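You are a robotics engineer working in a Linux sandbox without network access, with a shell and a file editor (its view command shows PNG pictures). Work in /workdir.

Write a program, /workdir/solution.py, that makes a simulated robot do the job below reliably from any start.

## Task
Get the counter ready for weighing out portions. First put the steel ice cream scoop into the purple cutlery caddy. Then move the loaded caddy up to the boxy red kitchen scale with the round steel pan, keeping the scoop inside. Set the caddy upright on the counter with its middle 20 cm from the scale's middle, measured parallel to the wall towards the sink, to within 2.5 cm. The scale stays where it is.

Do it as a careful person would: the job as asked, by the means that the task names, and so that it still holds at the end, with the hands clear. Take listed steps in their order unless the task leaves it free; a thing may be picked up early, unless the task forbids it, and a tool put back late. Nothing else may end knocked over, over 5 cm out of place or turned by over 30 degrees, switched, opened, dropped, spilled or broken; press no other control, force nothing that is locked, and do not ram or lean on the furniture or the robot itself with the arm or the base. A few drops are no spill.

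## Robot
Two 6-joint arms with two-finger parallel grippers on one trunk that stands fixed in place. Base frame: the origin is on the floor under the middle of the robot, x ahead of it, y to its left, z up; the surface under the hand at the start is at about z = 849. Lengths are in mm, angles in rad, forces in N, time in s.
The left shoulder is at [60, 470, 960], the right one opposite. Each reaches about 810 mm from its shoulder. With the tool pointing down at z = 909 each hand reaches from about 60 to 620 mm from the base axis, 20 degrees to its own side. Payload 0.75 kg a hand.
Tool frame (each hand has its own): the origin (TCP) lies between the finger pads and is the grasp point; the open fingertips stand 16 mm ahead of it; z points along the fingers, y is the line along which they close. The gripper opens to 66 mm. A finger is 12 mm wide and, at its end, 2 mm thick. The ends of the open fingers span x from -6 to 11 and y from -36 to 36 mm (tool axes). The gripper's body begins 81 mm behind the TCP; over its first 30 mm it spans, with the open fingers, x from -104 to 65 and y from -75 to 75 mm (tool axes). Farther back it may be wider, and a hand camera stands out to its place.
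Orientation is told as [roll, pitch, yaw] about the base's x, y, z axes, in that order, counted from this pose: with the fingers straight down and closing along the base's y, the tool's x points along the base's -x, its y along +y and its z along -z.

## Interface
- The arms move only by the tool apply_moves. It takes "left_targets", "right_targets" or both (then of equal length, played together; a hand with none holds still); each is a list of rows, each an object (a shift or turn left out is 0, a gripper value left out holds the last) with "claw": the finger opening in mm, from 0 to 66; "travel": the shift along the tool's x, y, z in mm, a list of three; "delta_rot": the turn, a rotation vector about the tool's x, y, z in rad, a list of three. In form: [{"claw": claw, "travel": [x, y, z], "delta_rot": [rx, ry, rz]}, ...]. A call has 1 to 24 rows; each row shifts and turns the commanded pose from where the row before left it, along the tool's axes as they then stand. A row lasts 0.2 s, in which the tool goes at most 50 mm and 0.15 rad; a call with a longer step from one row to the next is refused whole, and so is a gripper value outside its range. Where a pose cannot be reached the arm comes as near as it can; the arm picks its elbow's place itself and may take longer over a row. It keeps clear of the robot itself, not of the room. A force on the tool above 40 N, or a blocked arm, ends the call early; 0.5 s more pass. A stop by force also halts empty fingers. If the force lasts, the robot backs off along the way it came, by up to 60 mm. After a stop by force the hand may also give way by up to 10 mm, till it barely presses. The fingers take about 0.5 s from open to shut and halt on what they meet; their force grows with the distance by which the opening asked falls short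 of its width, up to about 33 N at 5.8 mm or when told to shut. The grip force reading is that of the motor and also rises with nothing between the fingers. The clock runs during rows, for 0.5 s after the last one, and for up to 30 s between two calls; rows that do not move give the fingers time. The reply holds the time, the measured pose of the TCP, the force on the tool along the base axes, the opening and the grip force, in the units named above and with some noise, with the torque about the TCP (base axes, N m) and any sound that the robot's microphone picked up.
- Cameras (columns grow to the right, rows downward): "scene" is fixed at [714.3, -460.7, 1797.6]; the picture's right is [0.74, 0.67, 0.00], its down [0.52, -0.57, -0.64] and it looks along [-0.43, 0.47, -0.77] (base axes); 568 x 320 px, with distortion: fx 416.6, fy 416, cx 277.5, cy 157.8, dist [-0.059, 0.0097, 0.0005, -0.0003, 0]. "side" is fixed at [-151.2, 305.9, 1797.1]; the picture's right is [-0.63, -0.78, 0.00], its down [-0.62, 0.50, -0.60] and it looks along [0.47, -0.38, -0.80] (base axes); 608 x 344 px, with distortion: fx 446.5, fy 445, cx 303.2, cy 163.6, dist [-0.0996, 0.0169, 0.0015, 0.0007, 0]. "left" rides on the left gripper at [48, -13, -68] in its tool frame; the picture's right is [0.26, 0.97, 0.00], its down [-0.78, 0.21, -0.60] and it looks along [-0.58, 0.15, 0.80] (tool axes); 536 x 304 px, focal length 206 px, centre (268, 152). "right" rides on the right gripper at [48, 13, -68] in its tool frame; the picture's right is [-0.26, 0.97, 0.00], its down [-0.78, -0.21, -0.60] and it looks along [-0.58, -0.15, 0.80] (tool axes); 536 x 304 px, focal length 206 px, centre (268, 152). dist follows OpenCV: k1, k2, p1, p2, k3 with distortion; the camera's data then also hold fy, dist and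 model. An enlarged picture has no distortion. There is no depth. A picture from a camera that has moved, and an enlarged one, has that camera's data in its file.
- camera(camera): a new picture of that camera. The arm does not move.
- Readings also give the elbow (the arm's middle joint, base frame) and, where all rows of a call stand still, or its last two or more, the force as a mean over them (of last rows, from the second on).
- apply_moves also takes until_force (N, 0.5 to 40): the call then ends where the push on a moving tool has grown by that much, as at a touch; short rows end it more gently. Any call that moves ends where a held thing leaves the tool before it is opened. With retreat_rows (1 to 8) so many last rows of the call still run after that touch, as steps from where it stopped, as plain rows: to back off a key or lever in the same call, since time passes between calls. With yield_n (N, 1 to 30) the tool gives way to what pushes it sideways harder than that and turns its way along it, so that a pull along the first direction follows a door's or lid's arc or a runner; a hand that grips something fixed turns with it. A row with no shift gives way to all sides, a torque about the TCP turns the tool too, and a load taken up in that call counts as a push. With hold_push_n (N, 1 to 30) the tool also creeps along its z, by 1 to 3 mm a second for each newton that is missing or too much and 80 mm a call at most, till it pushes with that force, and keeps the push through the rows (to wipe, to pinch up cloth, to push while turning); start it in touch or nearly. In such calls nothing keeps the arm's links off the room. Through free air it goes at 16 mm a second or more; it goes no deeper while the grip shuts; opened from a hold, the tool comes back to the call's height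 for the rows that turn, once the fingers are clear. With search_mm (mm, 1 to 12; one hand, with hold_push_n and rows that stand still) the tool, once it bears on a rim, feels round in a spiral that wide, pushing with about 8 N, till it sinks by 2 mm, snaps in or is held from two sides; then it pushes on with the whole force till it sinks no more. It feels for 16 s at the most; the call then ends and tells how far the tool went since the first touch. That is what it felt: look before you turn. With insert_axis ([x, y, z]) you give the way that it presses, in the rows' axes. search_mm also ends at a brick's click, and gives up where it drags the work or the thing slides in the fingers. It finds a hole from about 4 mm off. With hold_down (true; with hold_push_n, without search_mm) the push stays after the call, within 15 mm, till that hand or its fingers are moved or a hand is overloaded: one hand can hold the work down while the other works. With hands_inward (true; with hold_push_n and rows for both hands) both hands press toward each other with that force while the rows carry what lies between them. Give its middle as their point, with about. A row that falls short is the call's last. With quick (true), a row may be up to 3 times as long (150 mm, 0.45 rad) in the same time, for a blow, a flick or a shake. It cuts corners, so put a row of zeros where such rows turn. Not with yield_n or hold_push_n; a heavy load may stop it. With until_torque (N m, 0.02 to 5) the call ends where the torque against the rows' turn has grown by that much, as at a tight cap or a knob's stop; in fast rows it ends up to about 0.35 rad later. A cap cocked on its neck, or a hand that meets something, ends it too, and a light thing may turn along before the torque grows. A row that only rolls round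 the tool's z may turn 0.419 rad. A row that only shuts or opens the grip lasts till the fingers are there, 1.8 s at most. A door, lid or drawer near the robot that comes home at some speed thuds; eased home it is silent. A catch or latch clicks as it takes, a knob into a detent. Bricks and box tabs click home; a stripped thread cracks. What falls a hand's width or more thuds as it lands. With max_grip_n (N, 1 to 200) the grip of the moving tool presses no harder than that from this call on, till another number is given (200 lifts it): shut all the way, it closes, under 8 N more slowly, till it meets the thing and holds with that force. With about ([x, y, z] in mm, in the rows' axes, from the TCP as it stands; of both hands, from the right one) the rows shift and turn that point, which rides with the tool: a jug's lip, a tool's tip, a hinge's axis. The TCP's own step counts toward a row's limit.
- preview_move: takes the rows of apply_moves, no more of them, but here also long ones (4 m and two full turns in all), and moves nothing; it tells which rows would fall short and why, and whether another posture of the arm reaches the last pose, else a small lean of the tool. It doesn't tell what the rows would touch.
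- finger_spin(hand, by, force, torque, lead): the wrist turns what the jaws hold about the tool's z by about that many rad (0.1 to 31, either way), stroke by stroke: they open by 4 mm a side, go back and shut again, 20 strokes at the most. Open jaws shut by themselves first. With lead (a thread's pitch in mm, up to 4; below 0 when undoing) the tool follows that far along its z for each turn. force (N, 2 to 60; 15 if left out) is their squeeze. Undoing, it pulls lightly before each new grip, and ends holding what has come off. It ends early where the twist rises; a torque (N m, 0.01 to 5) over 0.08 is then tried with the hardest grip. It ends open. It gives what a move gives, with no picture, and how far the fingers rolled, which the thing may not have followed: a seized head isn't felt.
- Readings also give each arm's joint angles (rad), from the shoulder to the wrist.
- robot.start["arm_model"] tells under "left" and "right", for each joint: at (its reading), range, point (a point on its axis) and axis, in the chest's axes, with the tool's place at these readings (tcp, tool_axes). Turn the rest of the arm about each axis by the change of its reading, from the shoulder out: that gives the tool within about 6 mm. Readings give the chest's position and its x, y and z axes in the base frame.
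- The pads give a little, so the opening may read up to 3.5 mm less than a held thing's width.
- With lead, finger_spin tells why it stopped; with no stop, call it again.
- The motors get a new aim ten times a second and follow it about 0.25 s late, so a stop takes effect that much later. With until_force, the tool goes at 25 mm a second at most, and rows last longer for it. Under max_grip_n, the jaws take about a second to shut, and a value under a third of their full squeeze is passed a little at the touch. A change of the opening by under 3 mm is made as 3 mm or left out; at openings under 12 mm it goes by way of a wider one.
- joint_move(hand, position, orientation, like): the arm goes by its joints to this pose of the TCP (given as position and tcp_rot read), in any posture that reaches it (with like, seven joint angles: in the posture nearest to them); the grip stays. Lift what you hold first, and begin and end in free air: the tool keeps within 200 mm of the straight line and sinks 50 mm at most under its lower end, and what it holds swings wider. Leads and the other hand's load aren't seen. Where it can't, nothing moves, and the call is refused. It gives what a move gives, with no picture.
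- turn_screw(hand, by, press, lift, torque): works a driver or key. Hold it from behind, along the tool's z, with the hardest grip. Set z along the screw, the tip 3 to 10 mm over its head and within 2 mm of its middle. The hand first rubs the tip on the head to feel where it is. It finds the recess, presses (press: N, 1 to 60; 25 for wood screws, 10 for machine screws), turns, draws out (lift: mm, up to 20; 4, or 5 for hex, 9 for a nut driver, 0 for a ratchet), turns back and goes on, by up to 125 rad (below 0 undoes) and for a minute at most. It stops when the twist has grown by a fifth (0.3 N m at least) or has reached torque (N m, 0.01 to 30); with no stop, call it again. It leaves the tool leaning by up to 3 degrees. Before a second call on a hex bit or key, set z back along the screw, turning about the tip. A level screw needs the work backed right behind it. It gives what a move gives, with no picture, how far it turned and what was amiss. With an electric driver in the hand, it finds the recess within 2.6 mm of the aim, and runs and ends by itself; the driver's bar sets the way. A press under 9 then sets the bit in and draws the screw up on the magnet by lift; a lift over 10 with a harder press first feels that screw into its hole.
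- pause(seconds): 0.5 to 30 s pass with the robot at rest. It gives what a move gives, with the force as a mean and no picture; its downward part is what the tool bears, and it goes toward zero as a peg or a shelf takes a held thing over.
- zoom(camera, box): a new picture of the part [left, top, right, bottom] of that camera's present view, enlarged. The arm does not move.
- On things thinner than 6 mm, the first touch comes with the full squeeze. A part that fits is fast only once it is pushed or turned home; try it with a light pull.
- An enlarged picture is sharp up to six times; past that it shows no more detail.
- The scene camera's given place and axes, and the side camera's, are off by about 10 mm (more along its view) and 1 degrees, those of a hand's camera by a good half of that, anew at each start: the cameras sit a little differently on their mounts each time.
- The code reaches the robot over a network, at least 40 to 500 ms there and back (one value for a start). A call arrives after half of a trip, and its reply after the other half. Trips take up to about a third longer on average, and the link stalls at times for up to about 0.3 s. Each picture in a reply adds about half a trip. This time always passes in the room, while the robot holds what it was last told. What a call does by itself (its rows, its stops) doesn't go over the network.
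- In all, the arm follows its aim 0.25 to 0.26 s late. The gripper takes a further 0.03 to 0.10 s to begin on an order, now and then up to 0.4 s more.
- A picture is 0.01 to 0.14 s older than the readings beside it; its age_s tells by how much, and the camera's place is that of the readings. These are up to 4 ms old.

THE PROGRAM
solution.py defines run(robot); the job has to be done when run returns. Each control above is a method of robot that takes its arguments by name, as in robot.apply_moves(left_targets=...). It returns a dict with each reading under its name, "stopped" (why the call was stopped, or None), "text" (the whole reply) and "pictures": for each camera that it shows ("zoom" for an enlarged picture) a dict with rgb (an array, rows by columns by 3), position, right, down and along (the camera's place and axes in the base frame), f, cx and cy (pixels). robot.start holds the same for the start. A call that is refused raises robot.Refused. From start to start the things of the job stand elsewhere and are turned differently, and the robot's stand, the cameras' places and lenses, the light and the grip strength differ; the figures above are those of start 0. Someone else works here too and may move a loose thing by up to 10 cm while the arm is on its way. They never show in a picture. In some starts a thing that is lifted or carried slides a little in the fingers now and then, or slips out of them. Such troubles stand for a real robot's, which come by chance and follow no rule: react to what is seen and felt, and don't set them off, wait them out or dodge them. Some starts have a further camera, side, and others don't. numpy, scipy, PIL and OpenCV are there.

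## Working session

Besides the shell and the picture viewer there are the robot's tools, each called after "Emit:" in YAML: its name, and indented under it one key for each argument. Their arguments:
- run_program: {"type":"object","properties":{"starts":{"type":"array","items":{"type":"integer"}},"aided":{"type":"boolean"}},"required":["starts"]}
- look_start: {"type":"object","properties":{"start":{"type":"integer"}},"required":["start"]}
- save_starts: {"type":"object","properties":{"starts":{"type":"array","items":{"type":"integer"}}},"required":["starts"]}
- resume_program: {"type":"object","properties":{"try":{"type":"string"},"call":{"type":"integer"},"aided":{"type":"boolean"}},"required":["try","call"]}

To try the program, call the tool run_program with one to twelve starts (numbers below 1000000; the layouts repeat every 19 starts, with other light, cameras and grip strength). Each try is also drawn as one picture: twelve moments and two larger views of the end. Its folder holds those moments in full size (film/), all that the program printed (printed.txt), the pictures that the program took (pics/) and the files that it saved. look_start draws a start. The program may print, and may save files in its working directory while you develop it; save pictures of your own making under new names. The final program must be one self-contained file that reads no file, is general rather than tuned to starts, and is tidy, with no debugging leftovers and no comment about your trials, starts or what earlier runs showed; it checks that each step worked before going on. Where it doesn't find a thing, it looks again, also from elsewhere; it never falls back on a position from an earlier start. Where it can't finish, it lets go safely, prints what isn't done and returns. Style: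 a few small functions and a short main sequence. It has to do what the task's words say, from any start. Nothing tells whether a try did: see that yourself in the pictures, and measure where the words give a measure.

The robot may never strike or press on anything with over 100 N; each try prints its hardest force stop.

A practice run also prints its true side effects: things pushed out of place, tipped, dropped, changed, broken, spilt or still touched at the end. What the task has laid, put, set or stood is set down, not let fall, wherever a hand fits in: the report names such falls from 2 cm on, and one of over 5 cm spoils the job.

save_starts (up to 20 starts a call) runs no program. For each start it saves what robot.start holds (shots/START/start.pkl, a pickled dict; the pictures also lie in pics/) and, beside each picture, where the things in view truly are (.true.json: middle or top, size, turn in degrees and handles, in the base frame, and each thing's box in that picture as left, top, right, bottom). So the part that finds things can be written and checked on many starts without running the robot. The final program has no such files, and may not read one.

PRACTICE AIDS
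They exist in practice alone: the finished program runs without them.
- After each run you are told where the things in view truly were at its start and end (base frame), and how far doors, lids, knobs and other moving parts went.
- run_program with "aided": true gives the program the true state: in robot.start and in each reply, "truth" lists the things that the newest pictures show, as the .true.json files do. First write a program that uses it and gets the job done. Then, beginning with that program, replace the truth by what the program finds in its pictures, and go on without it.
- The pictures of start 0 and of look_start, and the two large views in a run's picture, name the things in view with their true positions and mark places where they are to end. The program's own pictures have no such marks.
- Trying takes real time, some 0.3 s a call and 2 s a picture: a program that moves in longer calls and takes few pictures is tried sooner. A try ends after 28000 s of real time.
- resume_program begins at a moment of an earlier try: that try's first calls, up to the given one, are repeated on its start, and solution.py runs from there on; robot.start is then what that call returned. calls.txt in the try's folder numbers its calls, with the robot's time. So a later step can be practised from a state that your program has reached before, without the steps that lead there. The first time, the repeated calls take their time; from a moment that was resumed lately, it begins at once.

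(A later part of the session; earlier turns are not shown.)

```bash
cd /workdir && cat p1_geom.py p2_hand.py
```

```text
"""Put the ice cream scoop into the cutlery caddy, then set the caddy beside the scale.

Lengths are in mm and angles in rad. A pose is a 4x4 matrix in the base frame, and the
place of a thing on the counter is (x, y, yaw).
"""
from collections import namedtuple
from contextlib import contextmanager, suppress
from itertools import chain

import cv2
import numpy as np
from scipy.optimize import least_squares
from scipy.spatial.transform import Rotation, Slerp

COUNTER_Z, COUNTER_DEPTH = 849.0, 530.0
RIM_Z, CADDY_HALF = COUNTER_Z + 132.0, np.array([66.0, 43.5])
AXIS_Z = COUNTER_Z + 13.0              # axis of the lying scoop; its x runs from handle to bowl
BOWL_X, BOWL_R = 71.0, 24.0
GOAL_OFFSET = np.array([0.0, 200.0])   # from the scale's middle along the wall, towards the sink
NEAR_ENOUGH = 15.0                     # the caddy is left once it is seen this near its goal
MOST_STEPS = 30
UPPER_ARM, FOREARM, WRIST_TO_TCP = 305.9, 300.0, 200.0
JOINT_RANGE = np.array([[-1.6, -1.0, -9, -2.2, 0.2, -3.05], [1.6, 1.417, 9, 2.2, 2.2, 3.05]])
SAG = 10.0                             # about how far the tool hangs below its command
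OPEN, PINCH = 66.0, 44.0               # finger openings: all the way, and astride the caddy's wall
EMPTY, THIN = 0.8, 12.0                # shut fingers read between these on that wall, and more on the scoop


class Mishap(Exception):
    """A step went wrong; it may be tried again."""


# ---------------------------------------------------------------- geometry

def grid(*axes):
    return [a.ravel() for a in np.meshgrid(*axes, indexing="ij")]


def turn(rotvec):
    return Rotation.from_rotvec(rotvec).as_matrix()


def frame(x=0.0, y=0.0, z=0.0, roll=0.0, pitch=0.0, yaw=0.0):
    """A pose, or an array of poses where the arguments are arrays."""
    v = np.stack(np.broadcast_arrays(x, y, z, roll, pitch, yaw), -1).astype(float)
    pose = np.tile(np.eye(4), v.shape[:-1] + (1, 1))
    angles = v[..., 3:].reshape(-1, 3)
    pose[..., :3, :3] = Rotation.from_euler("xyz", angles).as_matrix().reshape(v.shape[:-1] + (3, 3))
    pose[..., :3, 3] = v[..., :3]
    return pose


def standing(place, z=0.0):
    return frame(place[0], place[1], z, yaw=place[2])


def place_of(pose):
    return np.stack([pose[..., 0, 3], pose[..., 1, 3], np.arctan2(pose[..., 1, 0], pose[..., 0, 0])], -1)


def raised(pose, height=60.0):
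    return frame(z=height) @ pose


def backed(tool, height=60.0, slant=0.55):
    """The tool pose raised, and drawn back by about that share of its lean."""
    pose = raised(tool, height)
    pose[..., :2, 3] -= slant * height * pose[..., :2, 2]
    return pose


def rotated(pose, rotvec):
    """The pose turned on the spot about the base's axes."""
    pose = np.array(pose)
    pose[..., :3, :3] = turn(rotvec) @ pose[..., :3, :3]
    return pose


def moved(pose, points):
    return points @ np.swapaxes(pose[..., :3, :3], -1, -2) + pose[..., None, :3, 3]


def balls(xs, ys, zs, radius=0.0):
    """Rows of (x, y, z, radius), from which bodies are made for clearance checks."""
    return np.column_stack(grid(xs, ys, zs, [radius])).astype(float)


def carried(body, grip):
    """A held thing's body in the tool frame; grip is the tool's pose in the thing's frame."""
    points = moved(np.linalg.inv(grip), body[:, :3])
    return np.concatenate([points, np.broadcast_to(body[:, 3:], points.shape[:-1] + (1,))], -1)


def rounded_ring(half_x, half_y, radius, z):
    corner, angle = grid(np.arange(4) * np.pi / 2, np.linspace(0, np.pi / 2, 5))
    side_x, side_y = np.sign(np.cos(corner + np.pi / 4)), np.sign(np.sin(corner + np.pi / 4))
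    return np.column_stack([(half_x - radius) * side_x + radius * np.cos(corner + angle),
                            (half_y - radius) * side_y + radius * np.sin(corner + angle),
                            np.full(len(angle), z)])


def solid(place, half_x, half_y, low, high, radius=0.0):
    """An obstacle: an upright box with rounded upright edges."""
    half = np.array([half_x - radius, half_y - radius, (high - low) / 2])
    return np.linalg.inv(standing(place, (low + high) / 2)), half, radius


def clearance(points, radii, solids):
    """The least gap between the balls (last axis) and the solids; below 0 where they overlap."""
    gap = np.full(points.shape[:-2], np.inf)
    for inverse, half, radius in solids:
        d = np.abs(points @ inverse[:3, :3].T + inverse[:3, 3]) - half
        side = np.hypot(np.maximum(d[..., 0], 0), np.maximum(d[..., 1], 0)) - radius
        side += np.minimum(np.maximum(d[..., 0], d[..., 1]), 0)
        apart = np.hypot(np.maximum(side, 0), np.maximum(d[..., 2], 0))
        apart += np.minimum(np.maximum(side, d[..., 2]), 0)
        gap = np.minimum(gap, (apart - radii).min(-1))
    return gap


def fingers(opening):
    rows = (([2], 10, 4), ([-6, 6], -20, 8), ([-14, 14], -50, 12))
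    return np.vstack([balls(xs, [-opening / 2 - r, opening / 2 + r], [z], r) for xs, z, r in rows])


DOWN = frame(pitch=np.pi)
PALM = np.vstack([balls([-35, 35], [-70, -35, 0, 35, 70], [-86], 6),
                  balls([-90, -55], [-15, 15], [-96, -125], 15),
                  balls([48], [-15, 15], [-68, -100], 16),
                  balls([0], [0], [-125, -165], 42)])
FINGER_ENDS = balls([-6, 11], [-20, 20], [16])[:, :3]
SCOOP_BODY = np.vstack([balls([-82, -50, -15, 20], [0], [0], 13), balls([BOWL_X], [0], [0], BOWL_R)])
CADDY_BODY = balls([-58, 0, 58], [-36, 0, 36], [COUNTER_Z + 60, RIM_Z - 10], 9)


# ---------------------------------------------------------------- arms

class Hand:
    """One arm: its kinematics, its moves and its camera."""

    def __init__(self, robot, side):
        self.robot, self.side, self.reading = robot, side, robot.start
        self.shoulder = np.add(robot.start["chest position"], robot.start["arm_model"][side]["point"][1])
        self.skew = np.zeros(3)      # the true orientation against the read one, as last seen
        self.aim = self.pose()       # the commanded pose, as the robot reads it
        self.front = fingers(OPEN)   # the fingers and what they hold, as balls in the tool frame
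        self.origin = None           # while it holds the scoop: the pose in which it picked it up
        self.failures = []           # where its grips came to nothing
        self.lens = robot.start["pictures"][side]
        self.mount = np.linalg.inv(self.aim) @ camera_pose(self.lens)

    def pose(self):
        read = frame(*self.reading[self.side + "_position"], *self.reading[self.side + "_tcp_rot"])
        return rotated(read @ DOWN, self.skew)

    def width(self):
        return self.reading[self.side + "_width"]

    def joints(self, tool):
        """Joint angles for tool poses, and how far inside the arm's range they are (about mm)."""
        tool = rotated(tool, -self.skew)
        wrist = tool[..., :3, 3] - WRIST_TO_TCP * tool[..., :3, 2] - self.shoulder
        span = np.linalg.norm(wrist, axis=-1)
        waist = np.arctan2(wrist[..., 1], wrist[..., 0])
        slope = np.arccos(wrist[..., 2] / span)
        upper, fore = (np.arccos(np.clip((a * a + span ** 2 - b * b) / (2 * a * span), -1, 1))
                       for a, b in ((UPPER_ARM, FOREARM), (FOREARM, UPPER_ARM)))
        m = np.swapaxes(frame(pitch=slope + fore, yaw=waist), -1, -2) @ tool
        q = np.stack([waist, slope - upper, slope + fore, np.arctan2(m[..., 1, 2], m[..., 0, 2]),
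                      np.arccos(np.clip(m[..., 2, 2], -1, 1)), np.arctan2(m[..., 2, 1], -m[..., 2, 0])], -1)
        to_stops = np.minimum(q - JOINT_RANGE[0], JOINT_RANGE[1] - q).min(-1)
        return q, np.minimum(UPPER_ARM + FOREARM - 4 - span, 200 * to_stops)

    def links(self, q):
        """Elbow, wrist and tool pose for joint angles."""
        q = np.moveaxis(q, -1, 0)
        elbow = self.shoulder + UPPER_ARM * frame(pitch=q[1], yaw=q[0])[..., :3, 2]
        forearm = frame(pitch=q[2], yaw=q[0])
        wrist = elbow + FOREARM * forearm[..., :3, 2]
        tool = forearm @ frame(pitch=q[4], yaw=q[3]) @ frame(yaw=q[5])
        tool[..., :3, 3] = wrist + WRIST_TO_TCP * tool[..., :3, 2]
        return elbow, wrist, rotated(tool, self.skew)

    def room(self, q, solids, front):
        """Clearance from the solids of forearm, gripper and the balls in front of it, if any."""
        elbow, wrist, tool = self.links(q)
        forearm = np.stack([elbow + t * (wrist - elbow) for t in (0, 0.25, 0.5, 0.75, 1)], -2)
        body = PALM if front is None else np.vstack([PALM, front])
        return np.minimum(clearance(forearm, 35, solids), clearance(moved(tool, body[:, :3]), body[:, 3], solids))

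    def margin(self, tools, solids, front=None):
        """How safely the tool poses can be taken: the lesser of joint range and clearance."""
        q, margin = self.joints(tools)
        ok = margin > 0
        if ok.any():
            margin[ok] = np.minimum(margin[ok], self.room(q[ok], solids, front))
        return margin

    def lifted(self, tool, height):
        """The tool pose raised, and drawn in so far that the arm is stretched no more."""
        wrist = tool[:3, 3] - WRIST_TO_TCP * tool[:3, 2] - self.shoulder
        inward = -wrist[:2] * max(wrist[2], 0) / max(wrist[:2] @ wrist[:2], 400 ** 2)
        return frame(*(height * inward), height) @ tool

    @contextmanager
    def attempt(self, tool):
        """Note it if the grip at this tool pose comes to nothing, other than by a chance slip."""
        try:
            yield
        except Mishap as mishap:
            if "left the tool" not in str(mishap):
                self.failures.append(tool[:3, 3])
            raise

    def doubt(self, tools):
        """A cost for gripping near where that has failed, so that the next plan differs."""
        return sum(15 * np.exp(-((tools[..., :3, 3] - at) ** 2).sum(-1) / 60 ** 2) for at in self.failures)

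    def send(self, rows, **options):
        for first in range(0, len(rows), 24):
            self.reading = self.robot.apply_moves(**{self.side + "_targets": rows[first:first + 24]}, **options)
            if self.reading["stopped"] or "out of reach" in self.reading["text"]:
                self.aim = rotated(self.pose(), -self.skew)
                if self.reading["stopped"]:
                    raise Mishap(self.reading["stopped"])
                return

    def rest(self):
        """Make the measured pose the commanded one, so that the rows start from a known pose."""
        at, facing, joints = (self.reading[self.side + key] for key in ("_position", "_tcp_rot", "_joint angles"))
        self.aim = rotated(self.pose(), -self.skew)
        with suppress(self.robot.Refused):
            self.reading = self.robot.joint_move(hand=self.side, position=at, orientation=facing, like=joints)

    def follow(self, path, step):
        """Lead the commanded pose through the poses of path, by at most step mm a row."""
        path = np.concatenate([self.aim[None], rotated(np.reshape(path, (-1, 4, 4)), -self.skew)])
        points, turns = path[:, :3, 3], Rotation.from_matrix(path[:, :3, :3])
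        lengths = np.maximum(np.linalg.norm(np.diff(points, axis=0), axis=1),
                             250 * (turns[:-1].inv() * turns[1:]).magnitude())
        marks = np.r_[0, np.cumsum(lengths + 1e-6)]
        stops = np.linspace(0, marks[-1], int(marks[-1] / step) + 2)
        points = np.column_stack([np.interp(stops, marks, axis) for axis in points.T])
        turns = Slerp(marks, turns)(stops)
        shifts = turns[:-1].inv().apply(np.diff(points, axis=0))
        twists = (turns[:-1].inv() * turns[1:]).as_rotvec()
        self.aim = path[-1]
        self.send([{"travel": s.tolist(), "delta_rot": t.tolist()} for s, t in zip(shifts, twists)] + [{}])

    def nudge(self, goal):
        """Move by what the measured pose lacks of goal, which makes up for sag and friction;
        if held up from below, don't press on much."""
        pose, aim = self.pose(), rotated(self.aim, self.skew)
        aim[:3, :3] = goal[:3, :3] @ pose[:3, :3].T @ aim[:3, :3]
        aim[:3, 3] = goal[:3, 3] + np.clip(aim[:3, 3] - pose[:3, 3], [-45, -45, -10], 45)
        self.follow(aim, 15)

    def settle(self, goal, within=4.0):
        for _ in range(5):
            self.nudge(goal)
            if np.linalg.norm(self.pose()[:3, 3] - goal[:3, 3]) < within:
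                break

    def rise_clear(self, solids):
        """If the hand is just above one of the solids, raise it."""
        for _ in range(2):
            tools = np.stack([self.pose(), self.lifted(self.pose(), 35)])
            gap, higher = self.room(self.joints(tools)[0], solids, self.front)
            if gap < min(35, higher - 10):
                self.nudge(tools[1])

    def swing(self, goal, solids, edge):
        """Go to goal along the curve in joint space that keeps best clear of the solids, and that
        keeps the scoop, if it is held, from passing over the counter's edge."""
        self.rest()
        start, end = self.joints(self.pose())[0], self.joints(goal)[0]
        bends = np.random.default_rng(0).normal(size=(300, 1, 6)) * np.linspace(0, 0.6, 300)[:, None, None]
        t = (1 - np.cos(np.linspace(0, np.pi, 31)))[:, None] / 2
        q = start + t * (end - start) + 4 * t * (1 - t) * bends
        tools = self.links(q)[2]
        gap, slack = self.room(q, solids, self.front), self.joints(tools)[1]
        steps = np.linalg.norm(np.gradient(tools[..., :3, 3], axis=1), axis=-1) + 1
        way = 0.6 * (steps.cumsum(1) - steps[:, :1])
        wanted = np.minimum(45, np.minimum(gap[0, 0] + way, gap[0, -1] + way[:, -1:] - way))
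        cost = np.maximum(wanted - gap, 0) ** 2 + 4 * np.maximum(15 - slack, 0) ** 2
        if self.origin is not None:
            cost += 0.3 * np.maximum(edge + 40 - moved(tools, self.front[:, :3])[..., 0].min(-1), 0) ** 2
        best = ((cost * steps).sum(1) / 20 + 600 * (bends ** 2).sum((1, 2))).argmin()
        if gap[best].min() < min(0, gap[0, 0] - 5, gap[0, -1] - 5):
            raise Mishap("no clear way for the %s arm" % self.side)
        self.follow(raised(tools[best, 1:], SAG), 35 if self.width() > 40 else 25)
        if np.linalg.norm((self.pose() - goal)[:3, 3]) > 90:
            raise Mishap("the %s arm fell short of its goal" % self.side)

    def touch_down(self, goal, by_way_of=(25, 12)):
        """Lower the tool to these heights over goal, then gently till it bears; returns its height over goal."""
        for height in by_way_of:
            self.nudge(raised(goal, height))
        down = -self.aim[2, :3]
        for calls in range(8):
            before = self.pose()[2, 3]
            self.send([{}] * 6, hold_push_n=2, insert_axis=down.tolist())
            height = self.pose()[2, 3]
            self.aim = raised(self.aim, height - before)
            if calls and before - height < 2 or height < goal[2, 3] - 25:
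                break
        return height - goal[2, 3]

    def claw(self, opening):
        self.send([{"claw": opening}, {}, {}])

    def release(self, opening):
        """Open the fingers that far, rise straight off the thing and open them all the way."""
        self.claw(opening)
        self.front, self.origin = fingers(OPEN), None
        self.settle(raised(self.pose(), 30), 12)
        self.settle(backed(self.pose(), 40), 12)
        self.claw(OPEN)

    def picture(self):
        """A picture from the hand's camera, with the camera's orientation set right."""
        holding = self.width() < 40
        pic = prepared(self.robot.camera(camera=self.side)["pictures"][self.side], self.side, holding)
        if not holding:
            self.skew = camera_skew(pic, self.skew)
        return skewed(pic, self.skew)
```

```bash
cd /workdir && cat p3_see.py p3b_find.py; cat t47.py; cat dev.py; cat mk.sh; cat rep2.sh
```

```text
# ---------------------------------------------------------------- seeing

# Where the open fingers may show in the left hand's picture; the right one is its mirror image.
FINGER_OUTLINES = ([(0, 88), (215, 70), (218, 110), (135, 304), (0, 304)],
                   [(325, 135), (345, 110), (536, 175), (536, 304), (350, 304)])
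FINGER_GAP = [(261, 150), (290, 150), (292, 301), (203, 301)]   # what shows between them when they hold the scoop
# Points whose hull is the coloured part of each thing, in the thing's own frame.
HULLS = {"caddy": np.vstack([rounded_ring(67.5, 45, 13, COUNTER_Z + z) for z in (3, 131)]),
         "scale": np.vstack([rounded_ring(75, 75, 19, COUNTER_Z + z) for z in (10, 152)]),
         "cloth": np.array([(x, y, z) for y in (-138, 138) for x, z in
                            ((-130, 1040), (-95, 1085), (-40, 1120), (30, 1134), (156, 1126))], float)}
# What a picture of each thing should show.
OUTLINES = {"caddy": np.vstack([HULLS["caddy"], rounded_ring(75, 52, 13, RIM_Z + 35)]), "scale": HULLS["scale"],
            "scoop": balls([-105, 0, 105], [-30, 30], [AXIS_Z])[:, :3]}
# Where the fits begin, counted from the middle of the coloured patch, and how freely each thing may turn.
FIRST_TRIES = {"caddy": [(0, 0, yaw) for yaw in (0, 0.8, 1.57, -0.8)], "scale": [(0, 0, yaw) for yaw in (0, 0.5, -0.5)],
               "cloth": [(x, 0, 0) for x in (60, 0, -60, -120)]}
YAW_LEEWAY = {"caddy": 0.5, "scale": 0.5, "cloth": 0.03}
BOWL_MOUTH = frame(BOWL_X, 0, 7, pitch=-0.12)

Sighting = namedtuple("Sighting", "place share outline cost")


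def camera_pose(pic):
    pose = np.eye(4)
    pose[:3] = np.column_stack([pic["right"], pic["down"], pic["along"], pic["position"]])
    return pose


def clear_view(camera, shape, holding=False):
    """Mask of the pixels that no finger hides."""
    clear = np.zeros(shape[:2], np.uint8)
    if holding:
        cv2.fillPoly(clear, [np.int32(FINGER_GAP)], 1)
    else:
        clear[2:-2, 2:-2] = 1
    if camera in ("left", "right") and not holding:
        cv2.fillPoly(clear, [np.int32(outline) for outline in FINGER_OUTLINES], 0)
    return (clear[:, ::-1] if camera == "right" else clear) > 0


def prepared(pic, camera, holding=False):
    return dict(pic, camera=camera, pose=camera_pose(pic), clear=clear_view(camera, pic["rgb"].shape, holding))


def skewed(pic, rotvec, lift=0.0):
    """The picture with its camera turned about the point where the fingers meet, and lifted."""
    pose = pic["pose"].copy()
    pivot = pose[:3, 3] + 85 * pose[:3, 2]
    pose[:3, :3] = turn(rotvec) @ pose[:3, :3]
    pose[:3, 3] = pivot - 85 * pose[:3, 2] + [0, 0, lift]
    return dict(pic, pose=pose)


def project(pic, points):
    local = (points - pic["pose"][..., None, :3, 3]) @ pic["pose"][..., :3, :3]
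    u = np.clip(local[..., :2] / np.maximum(local[..., 2:], 1.0), -5, 5)
    if "dist" in pic:
        r2 = np.minimum((u * u).sum(-1, keepdims=True), 1.5)
        u = u * (1 + pic["dist"][0] * r2 + pic["dist"][1] * r2 * r2)
    return u * [pic["f"], pic.get("fy", pic["f"])] + [pic["cx"] - 0.5, pic["cy"] - 0.5]


def rays(pic, pixels):
    u = (pixels + 0.5 - np.array([pic["cx"], pic["cy"]])) / pic["f"]
    ray = np.concatenate([u, np.ones(u.shape[:-1] + (1,))], -1) @ pic["pose"][:3, :3].T
    return ray / np.linalg.norm(ray, axis=-1, keepdims=True)


def circles(pic, centres, radius):
    """Pixels of a circle that faces the camera round each centre."""
    angle = np.radians(np.arange(0, 360, 30))
    circle = np.column_stack([np.cos(angle), np.sin(angle)]) @ pic["pose"][:3, :2].T
    return project(pic, centres[..., None, :] + radius * circle)


def sample(image, pixels):
    """The image's values at the pixels; zero outside it."""
    u, v = np.moveaxis(np.rint(pixels).astype(int), -1, 0)
    inside = (u >= 0) & (v >= 0) & (u < image.shape[1]) & (v < image.shape[0])
    values = image[v * inside, u * inside]
    values[~inside] = 0
    return values


def camera_skew(pic, expected):
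    """The camera's error of orientation, from the room's edges along and across the wall and upright."""
    grey = cv2.cvtColor(pic["rgb"], cv2.COLOR_RGB2GRAY)
    grey = np.clip(150 * np.sqrt(grey / (np.median(grey) + 1)), 0, 255).astype(np.uint8)
    lines = cv2.createLineSegmentDetector(0, 0.9, 0.6, 1.0).detect(grey)[0]
    if lines is None:
        return expected
    lines = lines.reshape(-1, 2, 2).astype(float)
    length = np.linalg.norm(lines[:, 1] - lines[:, 0], axis=1)
    keep = (length > 18) & sample(bare(pic), lines.mean(1))
    lines, length = lines[keep], length[keep]
    normal = np.cross(rays(pic, lines[:, 0]), rays(pic, lines[:, 1]))
    normal /= np.linalg.norm(normal, axis=1, keepdims=True)
    middle = rays(pic, lines.mean(1))

    def misfit(skew, slack):
        back = turn(skew).T
        off = np.abs(normal @ back) / np.sqrt(np.maximum(1 - (middle @ back) ** 2, 0.05))
        off = off.min(1) / (slack * np.hypot(0.003, 0.4 / length))
        return np.r_[off * np.sqrt(np.minimum(length, 120) / 25 / (1 + off * off / 2)), (skew - expected) / 0.03]

    fits = []
    for start in expected + 0.05 * np.vstack([np.zeros(3), np.eye(3), -np.eye(3)]):
        rough = least_squares(misfit, start, args=(3,), x_scale=0.01, max_nfev=25)
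        fits.append(least_squares(misfit, rough.x, args=(1,), x_scale=0.01, max_nfev=25))
    return min(fits, key=lambda fit: fit.cost).x


def tinted(pic, name):
    """Mask of the pixels that have the thing's colour."""
    r, g, b = cv2.GaussianBlur(pic["rgb"].astype(np.float32), (0, 0), 0.7).transpose(2, 0, 1)
    if name == "caddy":
        return np.minimum(r, b) - g > 0.17 * (np.maximum(r, b) + 10)
    if name == "scale":
        return (r - 2 * g + b > 0.3 * (r + 10)) & (b - g < 0.2 * (r - g))
    return b - np.maximum(r, g) > 0.33 * (b + 10)


def bare(pic):
    """Mask of the pixels that show neither a finger nor a coloured thing."""
    coloured = np.any([tinted(pic, name) for name in HULLS], 0).astype(np.uint8)
    coloured = cv2.morphologyEx(coloured, cv2.MORPH_OPEN, np.ones((3, 3)))
    return pic["clear"] & (cv2.dilate(coloured, np.ones((7, 7))) == 0)


def beyond(pixels, shape):
    """How far each pixel lies outside the hull of the shape's pixels."""
    hull = shape[cv2.convexHull(shape.astype(np.float32), returnPoints=False)[:, 0]]
    edge = np.roll(hull, -1, 0) - hull
    normal = edge[:, ::-1] * [1, -1] / np.maximum(np.hypot(*edge.T), 1e-9)[:, None]
    return (pixels @ normal.T - (hull * normal).sum(1)).max(-1)


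def hull_area(pixels):
    return cv2.contourArea(cv2.convexHull(pixels.astype(np.float32))) + 1


def fit_boxes(pic, outlines, starts, leeway):
    """Places that make the things' shapes run along their outlines, parts of which may be hidden."""
    def shapes(v):
        view = skewed(pic, v[:3], v[3])
        return [project(view, moved(standing(p), HULLS[name])) for name, p in zip(outlines, v[4:].reshape(-1, 3))]

    def misfit(v, rough):
        parts = [v[:4] / [0.012, 0.02, 0.012, 8], ((v[4:].reshape(-1, 3) - starts) / leeway).ravel()]
        for outline, shape in zip(outlines.values(), shapes(v)):
            off = (beyond(outline, shape) + 0.75) / (np.sqrt(len(outline)) / 2 if rough else 1)
            off = np.where(off > 0, np.sqrt(np.log1p(off * off)), off / np.sqrt(1 + off * off / 2))
            parts.append(off * np.sqrt(80 / len(off)))
        return np.concatenate(parts)

    v, scale = np.r_[np.zeros(4), np.ravel(starts)], [0.005] * 3 + [3] + [3, 3, 0.03] * len(starts)
    for rough in (True, False):
        fit = least_squares(misfit, v, args=(rough,), x_scale=scale, max_nfev=20)
        v = fit.x
    return fit.cost, v[4:].reshape(-1, 3), shapes(v)


def near_counter(place):
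    return 200 < place[0] < 900 and abs(place[1]) < 850


def find_box(pic, name, guess=None):
    """Where the caddy, the scale or the cloth shows in the picture, or None."""
    mask = cv2.morphologyEx(tinted(pic, name).astype(np.uint8), cv2.MORPH_CLOSE, np.ones((3, 3)))
    blobs = []
    for contour in sorted(cv2.findContours(mask, cv2.RETR_EXTERNAL, cv2.CHAIN_APPROX_NONE)[0], key=cv2.contourArea):
        ray = rays(pic, contour[:, 0].mean(0))
        spot = pic["pose"][:3, 3] + ray * (HULLS[name][:, 2].mean() - pic["pose"][2, 3]) / min(ray[2], -0.01)
        if cv2.contourArea(contour) > 150 and near_counter(spot):
            blobs.append((contour[:, 0].astype(float), spot[:2]))
    if not blobs:
        return None
    pixels = np.vstack([blob for blob, spot in blobs if np.linalg.norm(spot - blobs[-1][1]) < 130])
    outline = pixels[(beyond(pixels, pixels) > -1.5 - len(pixels) / 400) & sample(pic["clear"], pixels)]
    if len(outline) < 25:
        return None
    if guess is None:
        starts, leeway = np.r_[blobs[-1][1], 0] + FIRST_TRIES[name], [200, 200, YAW_LEEWAY[name]]
    else:
        starts, leeway = [guess], [15, 15, 0.06]
    fits = (fit_boxes(pic, {name: outline}, [start], leeway) for start in starts)
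    seen = [Sighting(place, hull_area(pixels) / hull_area(shape), outline, cost) for cost, (place,), (shape,) in fits]
    return min((s for s in seen if s.share < 1.3 and near_counter(s.place)), key=lambda s: s.cost, default=None)


def top_view(pic, image, xs, ys, z):
    """The image as it would show from straight above, were all of it at height z."""
    points = np.stack(np.broadcast_arrays(xs[:, None], ys, z), -1)
    return cv2.remap(image.astype(np.uint8), project(pic, points).astype(np.float32), None, cv2.INTER_LINEAR)


def find_edge(pic):
    """x of the inner side of the pale strip along the counter's front, or None."""
    xs, ys = np.arange(150, 700, 4.0), np.arange(-600, 500, 10.0)
    grey, seen = (top_view(pic, image, xs, ys, COUNTER_Z) for image in (pic["rgb"].mean(-1), bare(pic)))
    level = np.array([np.quantile(row[ok > 0], 0.25) if ok.sum() > 10 else 0 for row, ok in zip(grey, seen)])
    strip = (level > 1.7 * np.median(level[(xs > 430) & (level > 0)])) & (xs < 430)
    return xs[strip].max() if strip.any() else None


def scoop_stencil(yaw, pitch):
    """The lying scoop from above, on a grid of that pitch: positive on it, negative around it."""
    x, y = np.meshgrid(*[np.arange(-120, 120.1, pitch)] * 2, indexing="ij")
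    along, across = x * np.cos(yaw) + y * np.sin(yaw), y * np.cos(yaw) - x * np.sin(yaw)
    s = np.clip(along, -84, 50)
    handle = np.hypot(along - s, across) - np.interp(s, [-84, -45, -15, 15, 50], [11, 14, 12, 8.5, 8])
    gap = np.minimum(handle, np.hypot(along - BOWL_X, across) - BOWL_R)
    on, around = gap < 0, (gap > 3) & (gap < 17)
    return (on / on.sum() - around / around.sum()).astype(np.float32)


def find_scoop(pic, is_free, guess, reach, pitch, least_seen=1.0):
    """(score, place) of the best match for the lying scoop within reach (x, y, yaw) of the guess.
    What the picture doesn't show of it counts against it only below the share least_seen."""
    xs, ys = (np.arange(m - r - 120, m + r + 120, pitch) for m, r in zip(guess[:2], reach))
    rgb = top_view(pic, pic["rgb"], xs, ys, AXIS_Z)
    seen = (top_view(pic, bare(pic), xs, ys, AXIS_Z) > 0) & is_free(xs, ys)
    if seen.mean() < 0.02:
        return 0.0, None
    filled = np.where(seen[..., None], rgb, np.median(rgb[seen], axis=0).astype(np.uint8))
    smooth = cv2.GaussianBlur(rgb.astype(np.float32), (0, 0), 1.2 / pitch)
    light = np.log((smooth + 8) / (cv2.medianBlur(filled, int(90 / pitch) | 1) + np.float32(8)))
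    small, large = (np.ones((int(size / pitch) | 1,) * 2) for size in (6, 10))
    busy = cv2.morphologyEx(light.mean(-1), cv2.MORPH_GRADIENT, small)
    busy = cv2.erode(cv2.morphologyEx(busy, cv2.MORPH_CLOSE, large), small)
    cool = 1.7 * light[..., 2] - 0.7 * light[..., 0]
    steel = (np.clip(np.maximum(cool / 0.35, busy / 0.45), 0, 1) - 0.45) * seen
    yaws, scores = guess[2] + np.arange(-reach[2], reach[2], np.radians(2 * pitch)), []
    for stencil in (scoop_stencil(yaw, pitch) for yaw in yaws):
        share = cv2.matchTemplate(np.float32(seen), np.abs(stencil) / 2, cv2.TM_CCORR)
        scores.append(cv2.matchTemplate(np.float32(steel), stencil, cv2.TM_CCORR) / np.maximum(share, least_seen))
    k, i, j = np.unravel_index(np.argmax(scores), np.shape(scores))
    return np.max(scores), np.array([xs[i] + 120, ys[j] + 120, yaws[k]])


def find_held_scoop(pic, tool, grip):
    """(score, grip) as the glinting mouth of the bowl shows it; the scoop may have swung in the fingers."""
    farthest = 1.0 - np.arcsin(grip[0, 2])   # swung farther, the bowl is hidden by the handle
    swing, aside = grid(np.arange(-0.35, farthest, 0.01), np.arange(-16, 17, 2))
    poses = frame(grip[0, 3], aside, pitch=swing) @ frame(-grip[0, 3])
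    angle, radius = grid(np.radians(np.arange(0, 360, 20)), [11, 21])
    mouth = moved(BOWL_MOUTH, np.column_stack([radius * np.cos(angle), radius * np.sin(angle), 0 * angle]))
    on = project(pic, moved(tool @ np.linalg.inv(grip) @ poses, mouth))
    lip = on[:, (radius == 21) & (np.cos(angle) > -0.2)]
    around = np.concatenate([lip + [0, 5], lip + 0.3 * (lip - on.mean(1, keepdims=True)) + [0, 5]], 1)
    green = cv2.GaussianBlur(pic["rgb"][..., 1].astype(np.float32), (0, 0), 0.7)
    light = np.log((green + 25) / (np.median(green) + 25))
    busy = cv2.morphologyEx(np.maximum(light, 0), cv2.MORPH_GRADIENT, np.ones((1, 7)))
    bright = cv2.morphologyEx(np.uint8(light > 0.05), cv2.MORPH_CLOSE, np.ones((3, 9)))
    steel = np.clip(busy / 0.5, 0, 1) * bright * ~tinted(pic, "caddy")
    scores = sample(steel, on).mean(1) - sample(steel, around).mean(1) - (aside / 50) ** 2
    scores -= 1.2 * np.maximum(swing - farthest + 0.33, 0)   # swung that far, the handle's end can pass for the bowl
    return scores.max(), np.linalg.inv(poses[scores.argmax()]) @ grip


def without_scoop(pic, scoop):
    """The picture with the scoop at that pose blanked out, since its steel mirrors the caddy."""
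    mask = np.zeros(pic["clear"].shape, np.uint8)
    for xs, radius in (([-30, 10], 14), ([10, 50], 11), ([BOWL_X], BOWL_R + 1)):
        pixels = circles(pic, moved(scoop, balls(xs, [0], [0])[:, :3]), radius)
        cv2.fillConvexPoly(mask, cv2.convexHull(np.int32(pixels).reshape(-1, 2)), 1)
    clear = pic["clear"] & (cv2.dilate(mask, np.ones((9, 9))) == 0)
    return dict(pic, rgb=pic["rgb"] * (1 - mask[..., None]), clear=clear)


def leaning_handles():
    """All the ways the scoop may lean in the caddy, each as points along its handle in the caddy's frame."""
    mouth = np.column_stack(grid(np.linspace(-52, 52, 11), np.linspace(-30, 30, 7)))
    rim = mouth[(np.abs(mouth) > [51, 29]).any(1)]
    rim = np.vstack([rim, rim * [1.12, 1.2]])
    x, y, k = grid(np.linspace(-42, 42, 7), np.linspace(-20, 20, 3), np.arange(len(rim)))
    bowl = np.column_stack([x, y, np.full(len(k), COUNTER_Z + BOWL_R)])
    axis = np.column_stack([rim[k], np.full(len(k), RIM_Z)]) - bowl
    axis /= np.linalg.norm(axis, axis=1, keepdims=True)
    return (bowl[:, None] + np.linspace(75, 155, 5)[:, None] * axis[:, None])[axis[:, 2] < 0.97]


def handle_scores(pic, handles):
    """For each way of leaning, how well a bright, cool handle shows there, and not beside or beyond it."""
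    rgb = cv2.GaussianBlur(pic["rgb"].astype(np.float32), (0, 0), 1) + 10
    r, g, b = np.log(rgb / np.median(rgb[bare(pic)], axis=0)).transpose(2, 0, 1)
    steel = np.clip(2.5 * np.minimum(b, g + 0.15) - 1.7 * r + 0.2, 0, 1.3) * ~tinted(pic, "caddy") * pic["clear"]
    past_end = 2.35 * handles[:, 4:] - 1.35 * handles[:, 3:4]
    on, beside, past = (np.sort(sample(steel, circles(pic, points, radius)), -1)
                        for points, radius in ((handles[:, 2:], 6), (handles[:, 3:], 21), (past_end, 4)))
    return on.mean((1, 2)) - beside[..., :10].mean((1, 2)) - 0.4 * past.mean((1, 2))
import pickle,numpy as np,glob,sys,time
sys.path.insert(0,'old')
import final as N, final_a as O
from final import *
class R:
    start=pickle.load(open('shots/0/start.pkl','rb'))
def fk(j,side):
    m=R.start['arm_model'][side]; T=np.eye(4)
    for k in range(7):
        ax=np.array(m['axis'][k]); p=np.array(m['point'][k]); Rk=turn(ax*(j[k]-m['at'][k])); A=np.eye(4); A[:3,:3]=Rk; A[:3,3]=p-Rk@p; T=T@A
    P=np.eye(4); P[:3,3]=T[:3,:3]@m['tcp']+T[:3,3]+R.start['chest position']; P[:3,:3]=T[:3,:3]@np.array(m['tool_axes']).T; return P
class Got(Exception): pass
def plan(M,e,side,P,G,filled):
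    c=M.Cell(R); c.places=dict(e['places']); c.edge=e['edge']; c.filled=filled; h=c.hands[side=='right']
    cur=[P]; h.pose=lambda:cur[0]; h.rest=lambda:None; h.nudge=lambda g:cur.__setitem__(0,g)
    def fol(path,step): raise Got(path)
    h.follow=fol
    if M is N: h.rise_clear(c.solids()[1:])
    try: h.swing(G,c.solids(),c.edge)
    except Got as g: path=np.concatenate([cur[0][None],raised(g.args[0],-10)])
    except M.Mishap: return None
    q=h.joints(path)[0]; tt=np.linspace(0,len(q)-1,200); qq=np.column_stack([np.interp(tt,np.arange(len(q)),a) for a in q.T])
    gap=h.room(qq,c.solids()[2:],h.front); pts=h.links(qq)[2][:,:3,3]; far=np.linalg.norm(pts-P[:3,3],axis=1)>25
    return gap[far].min() if far.any() else 99,np.linalg.norm(np.diff(pts,axis=0),axis=1).sum(),cur[0][2,3]-P[2,3]
out=[]
for d in sorted(glob.glob('runs/02[56]*')):
    F=pickle.load(open(f'{d}/forces.pkl','rb')); L=pickle.load(open(f'{d}/log.pkl','rb')); txt=open(f'{d}/log.txt').read().split('\n')
    C=[l.split() for l in open(f'{d}/calls.txt') if l[0].isdigit()]; J=dict(zip([int(c[0]) for c in C if c[-1]=='apply_moves'],F)); kind={int(c[0]):c[-1] for c in C}
    for l in txt:
        w=l.split()
        if len(w)>4 and (w[1],w[3],w[4]) in(('move_caddy','claw','36'),('insert_scoop','claw','45')):
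            side={'l':'left','r':'right'}[w[2]]; k=int(w[0])
            while k in kind and kind[k]!='joint_move': k+=1
            if k not in kind or k-1 not in J: continue
            k2=k+1
            while kind.get(k2+1)=='apply_moves': k2+=1
            e=[e for e in L if e['call']>k]
            if not e or k2 not in J: continue
            P,G=fk(J[k-1][0],side),fk(J[k2][0],side)
            r=[plan(M,e[0],side,P,G,True) for M in(O,N)]
            out.append(r); print(d[5:],w[1][:4],[None if x is None else np.round(x).astype(int).tolist() for x in r],end=' | ' if len(out)%2 else '\n')


# ======== development wrapper
import pickle, time, traceback, inspect, io, builtins
CAP=520; LOG=[]; TRUE={}; NCALL=[0]; CELL=[]; FORCES=[]; LAST={}
NAMES={'scoop':'ice cream scoop','caddy':'purple cutlery caddy','scale':'scale pan','cloth':'blue dish cloth'}
TXT=[None]
def say(*a):
    if TXT[0]: builtins.print(' '.join(str(x) for x in a).replace('.0,',',').replace('.0]',']').replace(', ',','),file=TXT[0],flush=True)
def ii(v): return np.round(v).astype(int).tolist()
def where():
    n=[f.function for f in inspect.stack(0)]
    for k in('aim_scoop','way_to_goal','survey','locate','scoop_is_in_caddy','pick_scoop','move_caddy','lay_scoop','insert_scoop','let_go','next_step','run'):
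        if k in n:
            if k=='locate' or (k=='aim_scoop' and 'locate' in n): return ('over ' if 'overviews' in n else 'look ')+[f.frame.f_locals['name'] for f in inspect.stack(0) if f.function=='locate'][0]
            return k
class Spy:
    def __init__(s,r): s.r=r; s.start=r.start; s.Refused=r.Refused; s.take(r.start)
    def take(s,res):
        for t in res.get('truth',[]): TRUE[t['name']]=t
    def __getattr__(s,n):
        def f(**k):
            try: res=getattr(s.r,n)(**k)
            except s.Refused as e: say(NCALL[0],'REFUSED',n,str(e)[:150]); raise
            NCALL[0]+=1; s.take(res)
            if NCALL[0]>CAP: raise RuntimeError('dev cap')
            if res['stopped']: say(NCALL[0],'STOP',res['stopped'][:90],res['left_contact_force'],res['right_contact_force'])
            if n=='apply_moves':
                sd='left' if 'left_targets' in k else 'right'; FORCES.append((res[sd+'_joint angles'],res[sd+'_contact_force'],res['stopped']))
                if 0: say(NCALL[0],'ins',ii(res[sd+'_position']),ii(res[sd+'_contact_force']),state(),ii(TRUE[NAMES['scoop']]['handles'][0]) if AIDED[0] else '')
                for key in res:
                    if any(w in key for w in('sound','heard','short','reach')): say(NCALL[0],where(),key[:30],str(res[key])[:90])
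            if n=='camera':
                c=k['camera']; h=[h for h in CELL[0].hands if h.side==c]
                LOG.append(dict(tag=where(),side=c,pic=res['pictures'][c],T=dict(TRUE),call=NCALL[0],places=dict(CELL[0].places),skew=np.zeros(3),edge=CELL[0].edge))
            return res
        return f
def true_place(n):
    t=TRUE.get(NAMES[n]); return None if t is None else np.array([*t['centre'][:2],np.radians(t.get('yaw',0))])
def err(n,p):
    t=true_place(n) if AIDED[0] else None
    if p is None: return None
    if t is None: return ii(p*[1,1,57.3])
    per={'scoop':360,'caddy':180}.get(n,90); return 'e',ii(np.r_[(p-t)[:2],(np.degrees(p[2]-t[2])+per/2)%per-per/2])
def state():
    s=TRUE.get(NAMES['scoop']); c=TRUE.get(NAMES['caddy'])
    return f"S{s['centre']} y{s['yaw']:.0f} t{s['tilt']} C{c['centre']} y{c['yaw']:.0f} t{c['tilt']}" if s and c else ''
def wrap(obj,name,after):
    g=obj[name] if isinstance(obj,dict) else getattr(obj,name)
    def f(*a,**k):
        r=g(*a,**k); after(r,*a); return r
    obj.__setitem__(name,f) if isinstance(obj,dict) else setattr(obj,name,f)
AIDED=[False]; G=globals()
def _pic(r,h): LOG[-1].update(skew=h.skew,pose=rotated(h.pose(),-h.skew),width=h.width())
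def _claw(r,h,o):
    if o!=OPEN: say(NCALL[0],where(),h.side[0],'claw',round(o),f"w{h.width()}",ii(h.pose()[:3,3]),f"lag{h.pose()[2,3]-h.aim[2,3]:.0f}",state())
def tag(): return f"{NCALL[0]} {LOG[-1]['tag']} {LOG[-1]['side']}" if LOG else ''
def _box(r,pic,name,guess=None):
    if r is not None and LOG[-1]['tag'] not in('way_to_goal','survey') or r is None and LOG[-1]['tag']!='survey': say(tag(),name,r and (err(name,r.place),f"sh{r.share:.2f} c{r.cost:.0f}"))
def _held(r,pic,tool,grip):
    LOG[-1]['grip']=grip; rel=r[1]@np.linalg.inv(grip); x=''
    if AIDED[0]:
        t=TRUE[NAMES['scoop']]; c=np.array(t['centre']); u=c-t['handles'][0]; x=('bowl-caddy',ii((c+71*u/np.linalg.norm(u)-TRUE[NAMES['caddy']]['centre'])[:2]))
    say(tag(),f"held {r[0]:.2f} swing {np.degrees(np.arctan2(rel[2,0],rel[0,0])):.0f}",x)
def _fit(r,pic,o,*a):
    if len(o)==2: say(tag(),'pair',ii((r[1][1]-r[1][0])[:2]+GOAL_OFFSET),f"c{r[0]:.0f}",('true',ii((true_place('scale')-true_place('caddy'))[:2]+GOAL_OFFSET)) if AIDED[0] else '')
def _grip(g): return ii(g[:3,3]),np.round(g[:3,2],2).tolist(),'x',ii(g[:3,0])
def _in(r,c):
    if not c.filled: return
    x=''
    if AIDED[0] and r:
        t=TRUE[NAMES['scoop']]; m=np.array(t['centre']); u=np.array(t['handles'][0])-m
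        x=('herr',ii(moved(standing(c.places['caddy']),c.handle)[-1]-m-84*u/np.linalg.norm(u)),state())
    say(NCALL[0],'in caddy',r,ii(c.handle[-1]) if r else '',x)
def instrument():
    wrap(Hand,'picture',_pic); wrap(Hand,'claw',_claw); wrap(Cell,'__init__',lambda r,c,rb:CELL.append(c))
    wrap(Hand,'touch_down',lambda r,h,g,*a:LAST.update(td=r) or say(NCALL[0],where(),f"touch {r:.0f}"))
    wrap(G,'find_box',_box); wrap(G,'find_held_scoop',_held); wrap(G,'fit_boxes',_fit)
    wrap(G,'find_scoop',lambda r,*a:say(tag(),f"scoop {r[0]:.2f}",err('scoop',r[1])))
    wrap(G,'handle_scores',lambda r,p,h:say(tag(),f"handle {r.max():.2f}",ii(h[r.argmax(),-1])))
    wrap(G,'scoop_is_in_caddy',_in)
    wrap(G,'survey',lambda r,c:say(NCALL[0],'survey edge',c.edge,*[(n,err(n,p)) for n,p in c.places.items()]))
    wrap(G,'plan_scoop',lambda r,c:say('plan',r[0].side,*_grip(r[1]),None if r[2] is None else np.round(r[2][:2,[3,0]],1).tolist()))
    wrap(G,'plan_caddy',lambda r,c,s:say('plan',r[0].side,*_grip(r[1]),'twisted'*(not np.allclose(r[1],r[2])),ii((r[3]-c.places['caddy'])*[1,1,57.3])))
    G['print']=lambda *a:say(NCALL[0],'PRINT',*a)
real_run=run
def run(robot):
    TXT[0]=open('log.txt','w'); AIDED[0]='truth' in robot.start; instrument()
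    try: real_run(Spy(robot))
    except Exception: say(traceback.format_exc()); builtins.print('CRASH')
    pickle.dump(LOG,open('log.pkl','wb')); pickle.dump(FORCES,open('forces.pkl','wb'))
#!/bin/sh
cat p1_geom.py p2_hand.py p3_see.py p3b_find.py p4_plan.py p5_job.py > final.py
cat final.py dev.py > solution.py
#!/bin/sh
for d in runs/$1*; do echo "== $d"; grep -E "PRINT|plan|in caddy|STOP|REFUSED|held|None|pair|Error|touch (-?[1-9][0-9])" $d/log.txt | sed 's/stopped in row//; s/; the commanded.*//; s/way_to_goal //' | cut -c1-130; done
```

```bash
cd /workdir && ls runs | grep 028; head -60 runs/028_start97/log.txt | cut -c1-170; cat show.py
```

```text
028_start100
028_start101
028_start102
028_start103
028_start104
028_start105
028_start106
028_start107
028_start96
028_start97
028_start98
028_start99
11 survey edge 312.0 ('caddy',('e',[1,6,0])) ('cloth',('e',[8,3,0])) ('scale',('e',[9,8,0]))
16 look scale right scale (('e',[9,-1,-2]),'sh0.63 c13')
21 look caddy left caddy (('e',[4,-7,-1]),'sh0.98 c6')
24 over scoop left scoop 0.60 ('e',[13,-11,1])
27 look scoop left scoop 0.65 ('e',[7,-1,1])
plan left [-20,0,6] [0,0.17,-0.98] x [-1,0,0] [[502,0.9],[219.2,0.3]]
31 pick_scoop left scoop 0.69 ('e',[5,-10,1])
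33 pick_scoop l claw 56 w56.0 [566,231,917] lag-4 S[650,184,862] y-103 t1 C[555,-14,915] y0 t0
37 pick_scoop touch 3
38 pick_scoop l claw 0 w0.0 [565,231,870] lag-4 S[650,184,862] y-103 t1 C[555,-14,915] y0 t0
38 PRINT Trying again: the fingers didn't close on the scoop's handle
39 let_go l claw 0 w0.0 [565,231,870] lag-4 S[650,184,862] y-103 t1 C[555,-14,915] y0 t0
48 look caddy right caddy (('e',[0,10,1]),'sh0.98 c6')
53 look scoop left scoop 0.62 ('e',[7,4,1])
53 PRINT Trying again: the scoop can't be brought to the caddy from where it lies
58 look caddy right caddy (('e',[-1,10,0]),'sh0.98 c6')
63 look scoop left scoop 0.64 ('e',[9,2,1])
63 PRINT Trying again: the scoop can't be brought to the caddy from where it lies
66 look caddy left caddy (('e',[3,-7,0]),'sh0.98 c8')
69 look scoop left scoop 0.66 ('e',[17,-8,1])
69 PRINT Trying again: the scoop can't be brought to the caddy from where it lies
74 look caddy right caddy (('e',[-1,10,1]),'sh0.98 c5')
79 look scoop left scoop 0.66 ('e',[9,0,1])
79 PRINT Trying again: the scoop can't be brought to the caddy from where it lies
82 look caddy left caddy (('e',[3,-8,0]),'sh0.98 c6')
85 look scoop left scoop 0.64 ('e',[9,2,1])
85 PRINT Trying again: the scoop can't be brought to the caddy from where it lies
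90 look caddy right caddy (('e',[-1,11,1]),'sh0.98 c5')
95 look scoop left scoop 0.65 ('e',[9,0,1])
95 PRINT Trying again: the scoop can't be brought to the caddy from where it lies
98 look caddy left caddy (('e',[4,-6,0]),'sh0.98 c7')
101 look scoop left scoop 0.68 ('e',[9,-4,1])
101 PRINT Trying again: the scoop can't be brought to the caddy from where it lies
106 look caddy right caddy (('e',[-1,10,1]),'sh0.98 c6')
111 look scoop left scoop 0.64 ('e',[9,0,1])
111 PRINT Trying again: the scoop can't be brought to the caddy from where it lies
114 look caddy left caddy (('e',[5,-7,-1]),'sh0.98 c5')
117 look scoop left scoop 0.64 ('e',[11,2,1])
117 PRINT Trying again: the scoop can't be brought to the caddy from where it lies
122 look caddy right caddy (('e',[0,11,1]),'sh0.98 c6')
127 look scoop left scoop 0.65 ('e',[5,2,1])
127 PRINT Trying again: the scoop can't be brought to the caddy from where it lies
130 look caddy left caddy (('e',[4,-8,0]),'sh0.99 c6')
133 look scoop left scoop 0.65 ('e',[11,-6,1])
133 PRINT Trying again: the scoop can't be brought to the caddy from where it lies
138 look caddy right caddy (('e',[0,10,1]),'sh0.98 c5')
143 look scoop left scoop 0.64 ('e',[11,0,1])
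143 PRINT Trying again: the scoop can't be brought to the caddy from where it lies
146 look caddy left caddy (('e',[3,-7,0]),'sh0.98 c6')
149 look scoop left scoop 0.66 ('e',[7,2,1])
149 PRINT Trying again: the scoop can't be brought to the caddy from where it lies
154 look caddy right caddy (('e',[-1,10,1]),'sh0.98 c5')
159 look scoop left scoop 0.65 ('e',[7,2,1])
159 PRINT Trying again: the scoop can't be brought to the caddy from where it lies
162 look caddy left caddy (('e',[4,-7,0]),'sh0.98 c6')
165 look scoop left scoop 0.68 ('e',[13,-4,1])
165 PRINT Trying again: the scoop can't be brought to the caddy from where it lies
170 look caddy right caddy (('e',[0,10,1]),'sh0.98 c5')
175 look scoop left scoop 0.66 ('e',[5,4,1])
175 PRINT Trying again: the scoop can't be brought to the caddy from where it lies
import sys,pickle,glob
from viz import *
ims=[]
for a in sys.argv[2:]:
    run,calls=a.split(':'); n,s=run.split('_'); L=pickle.load(open(f'runs/{int(n):03d}_start{s}/log.pkl','rb'))
    for c in calls.split(','):
        e=[e for e in L if e['call']==int(c)][0]
        im=cv2.resize(e['pic']['rgb'],(536,304)); cv2.putText(im,f"{run} {c} {e['tag']} {e['side']}",(5,298),0,0.5,(255,255,0),1); ims.append(im)
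sheet(ims,int(sys.argv[1]),'v/a.png')
```

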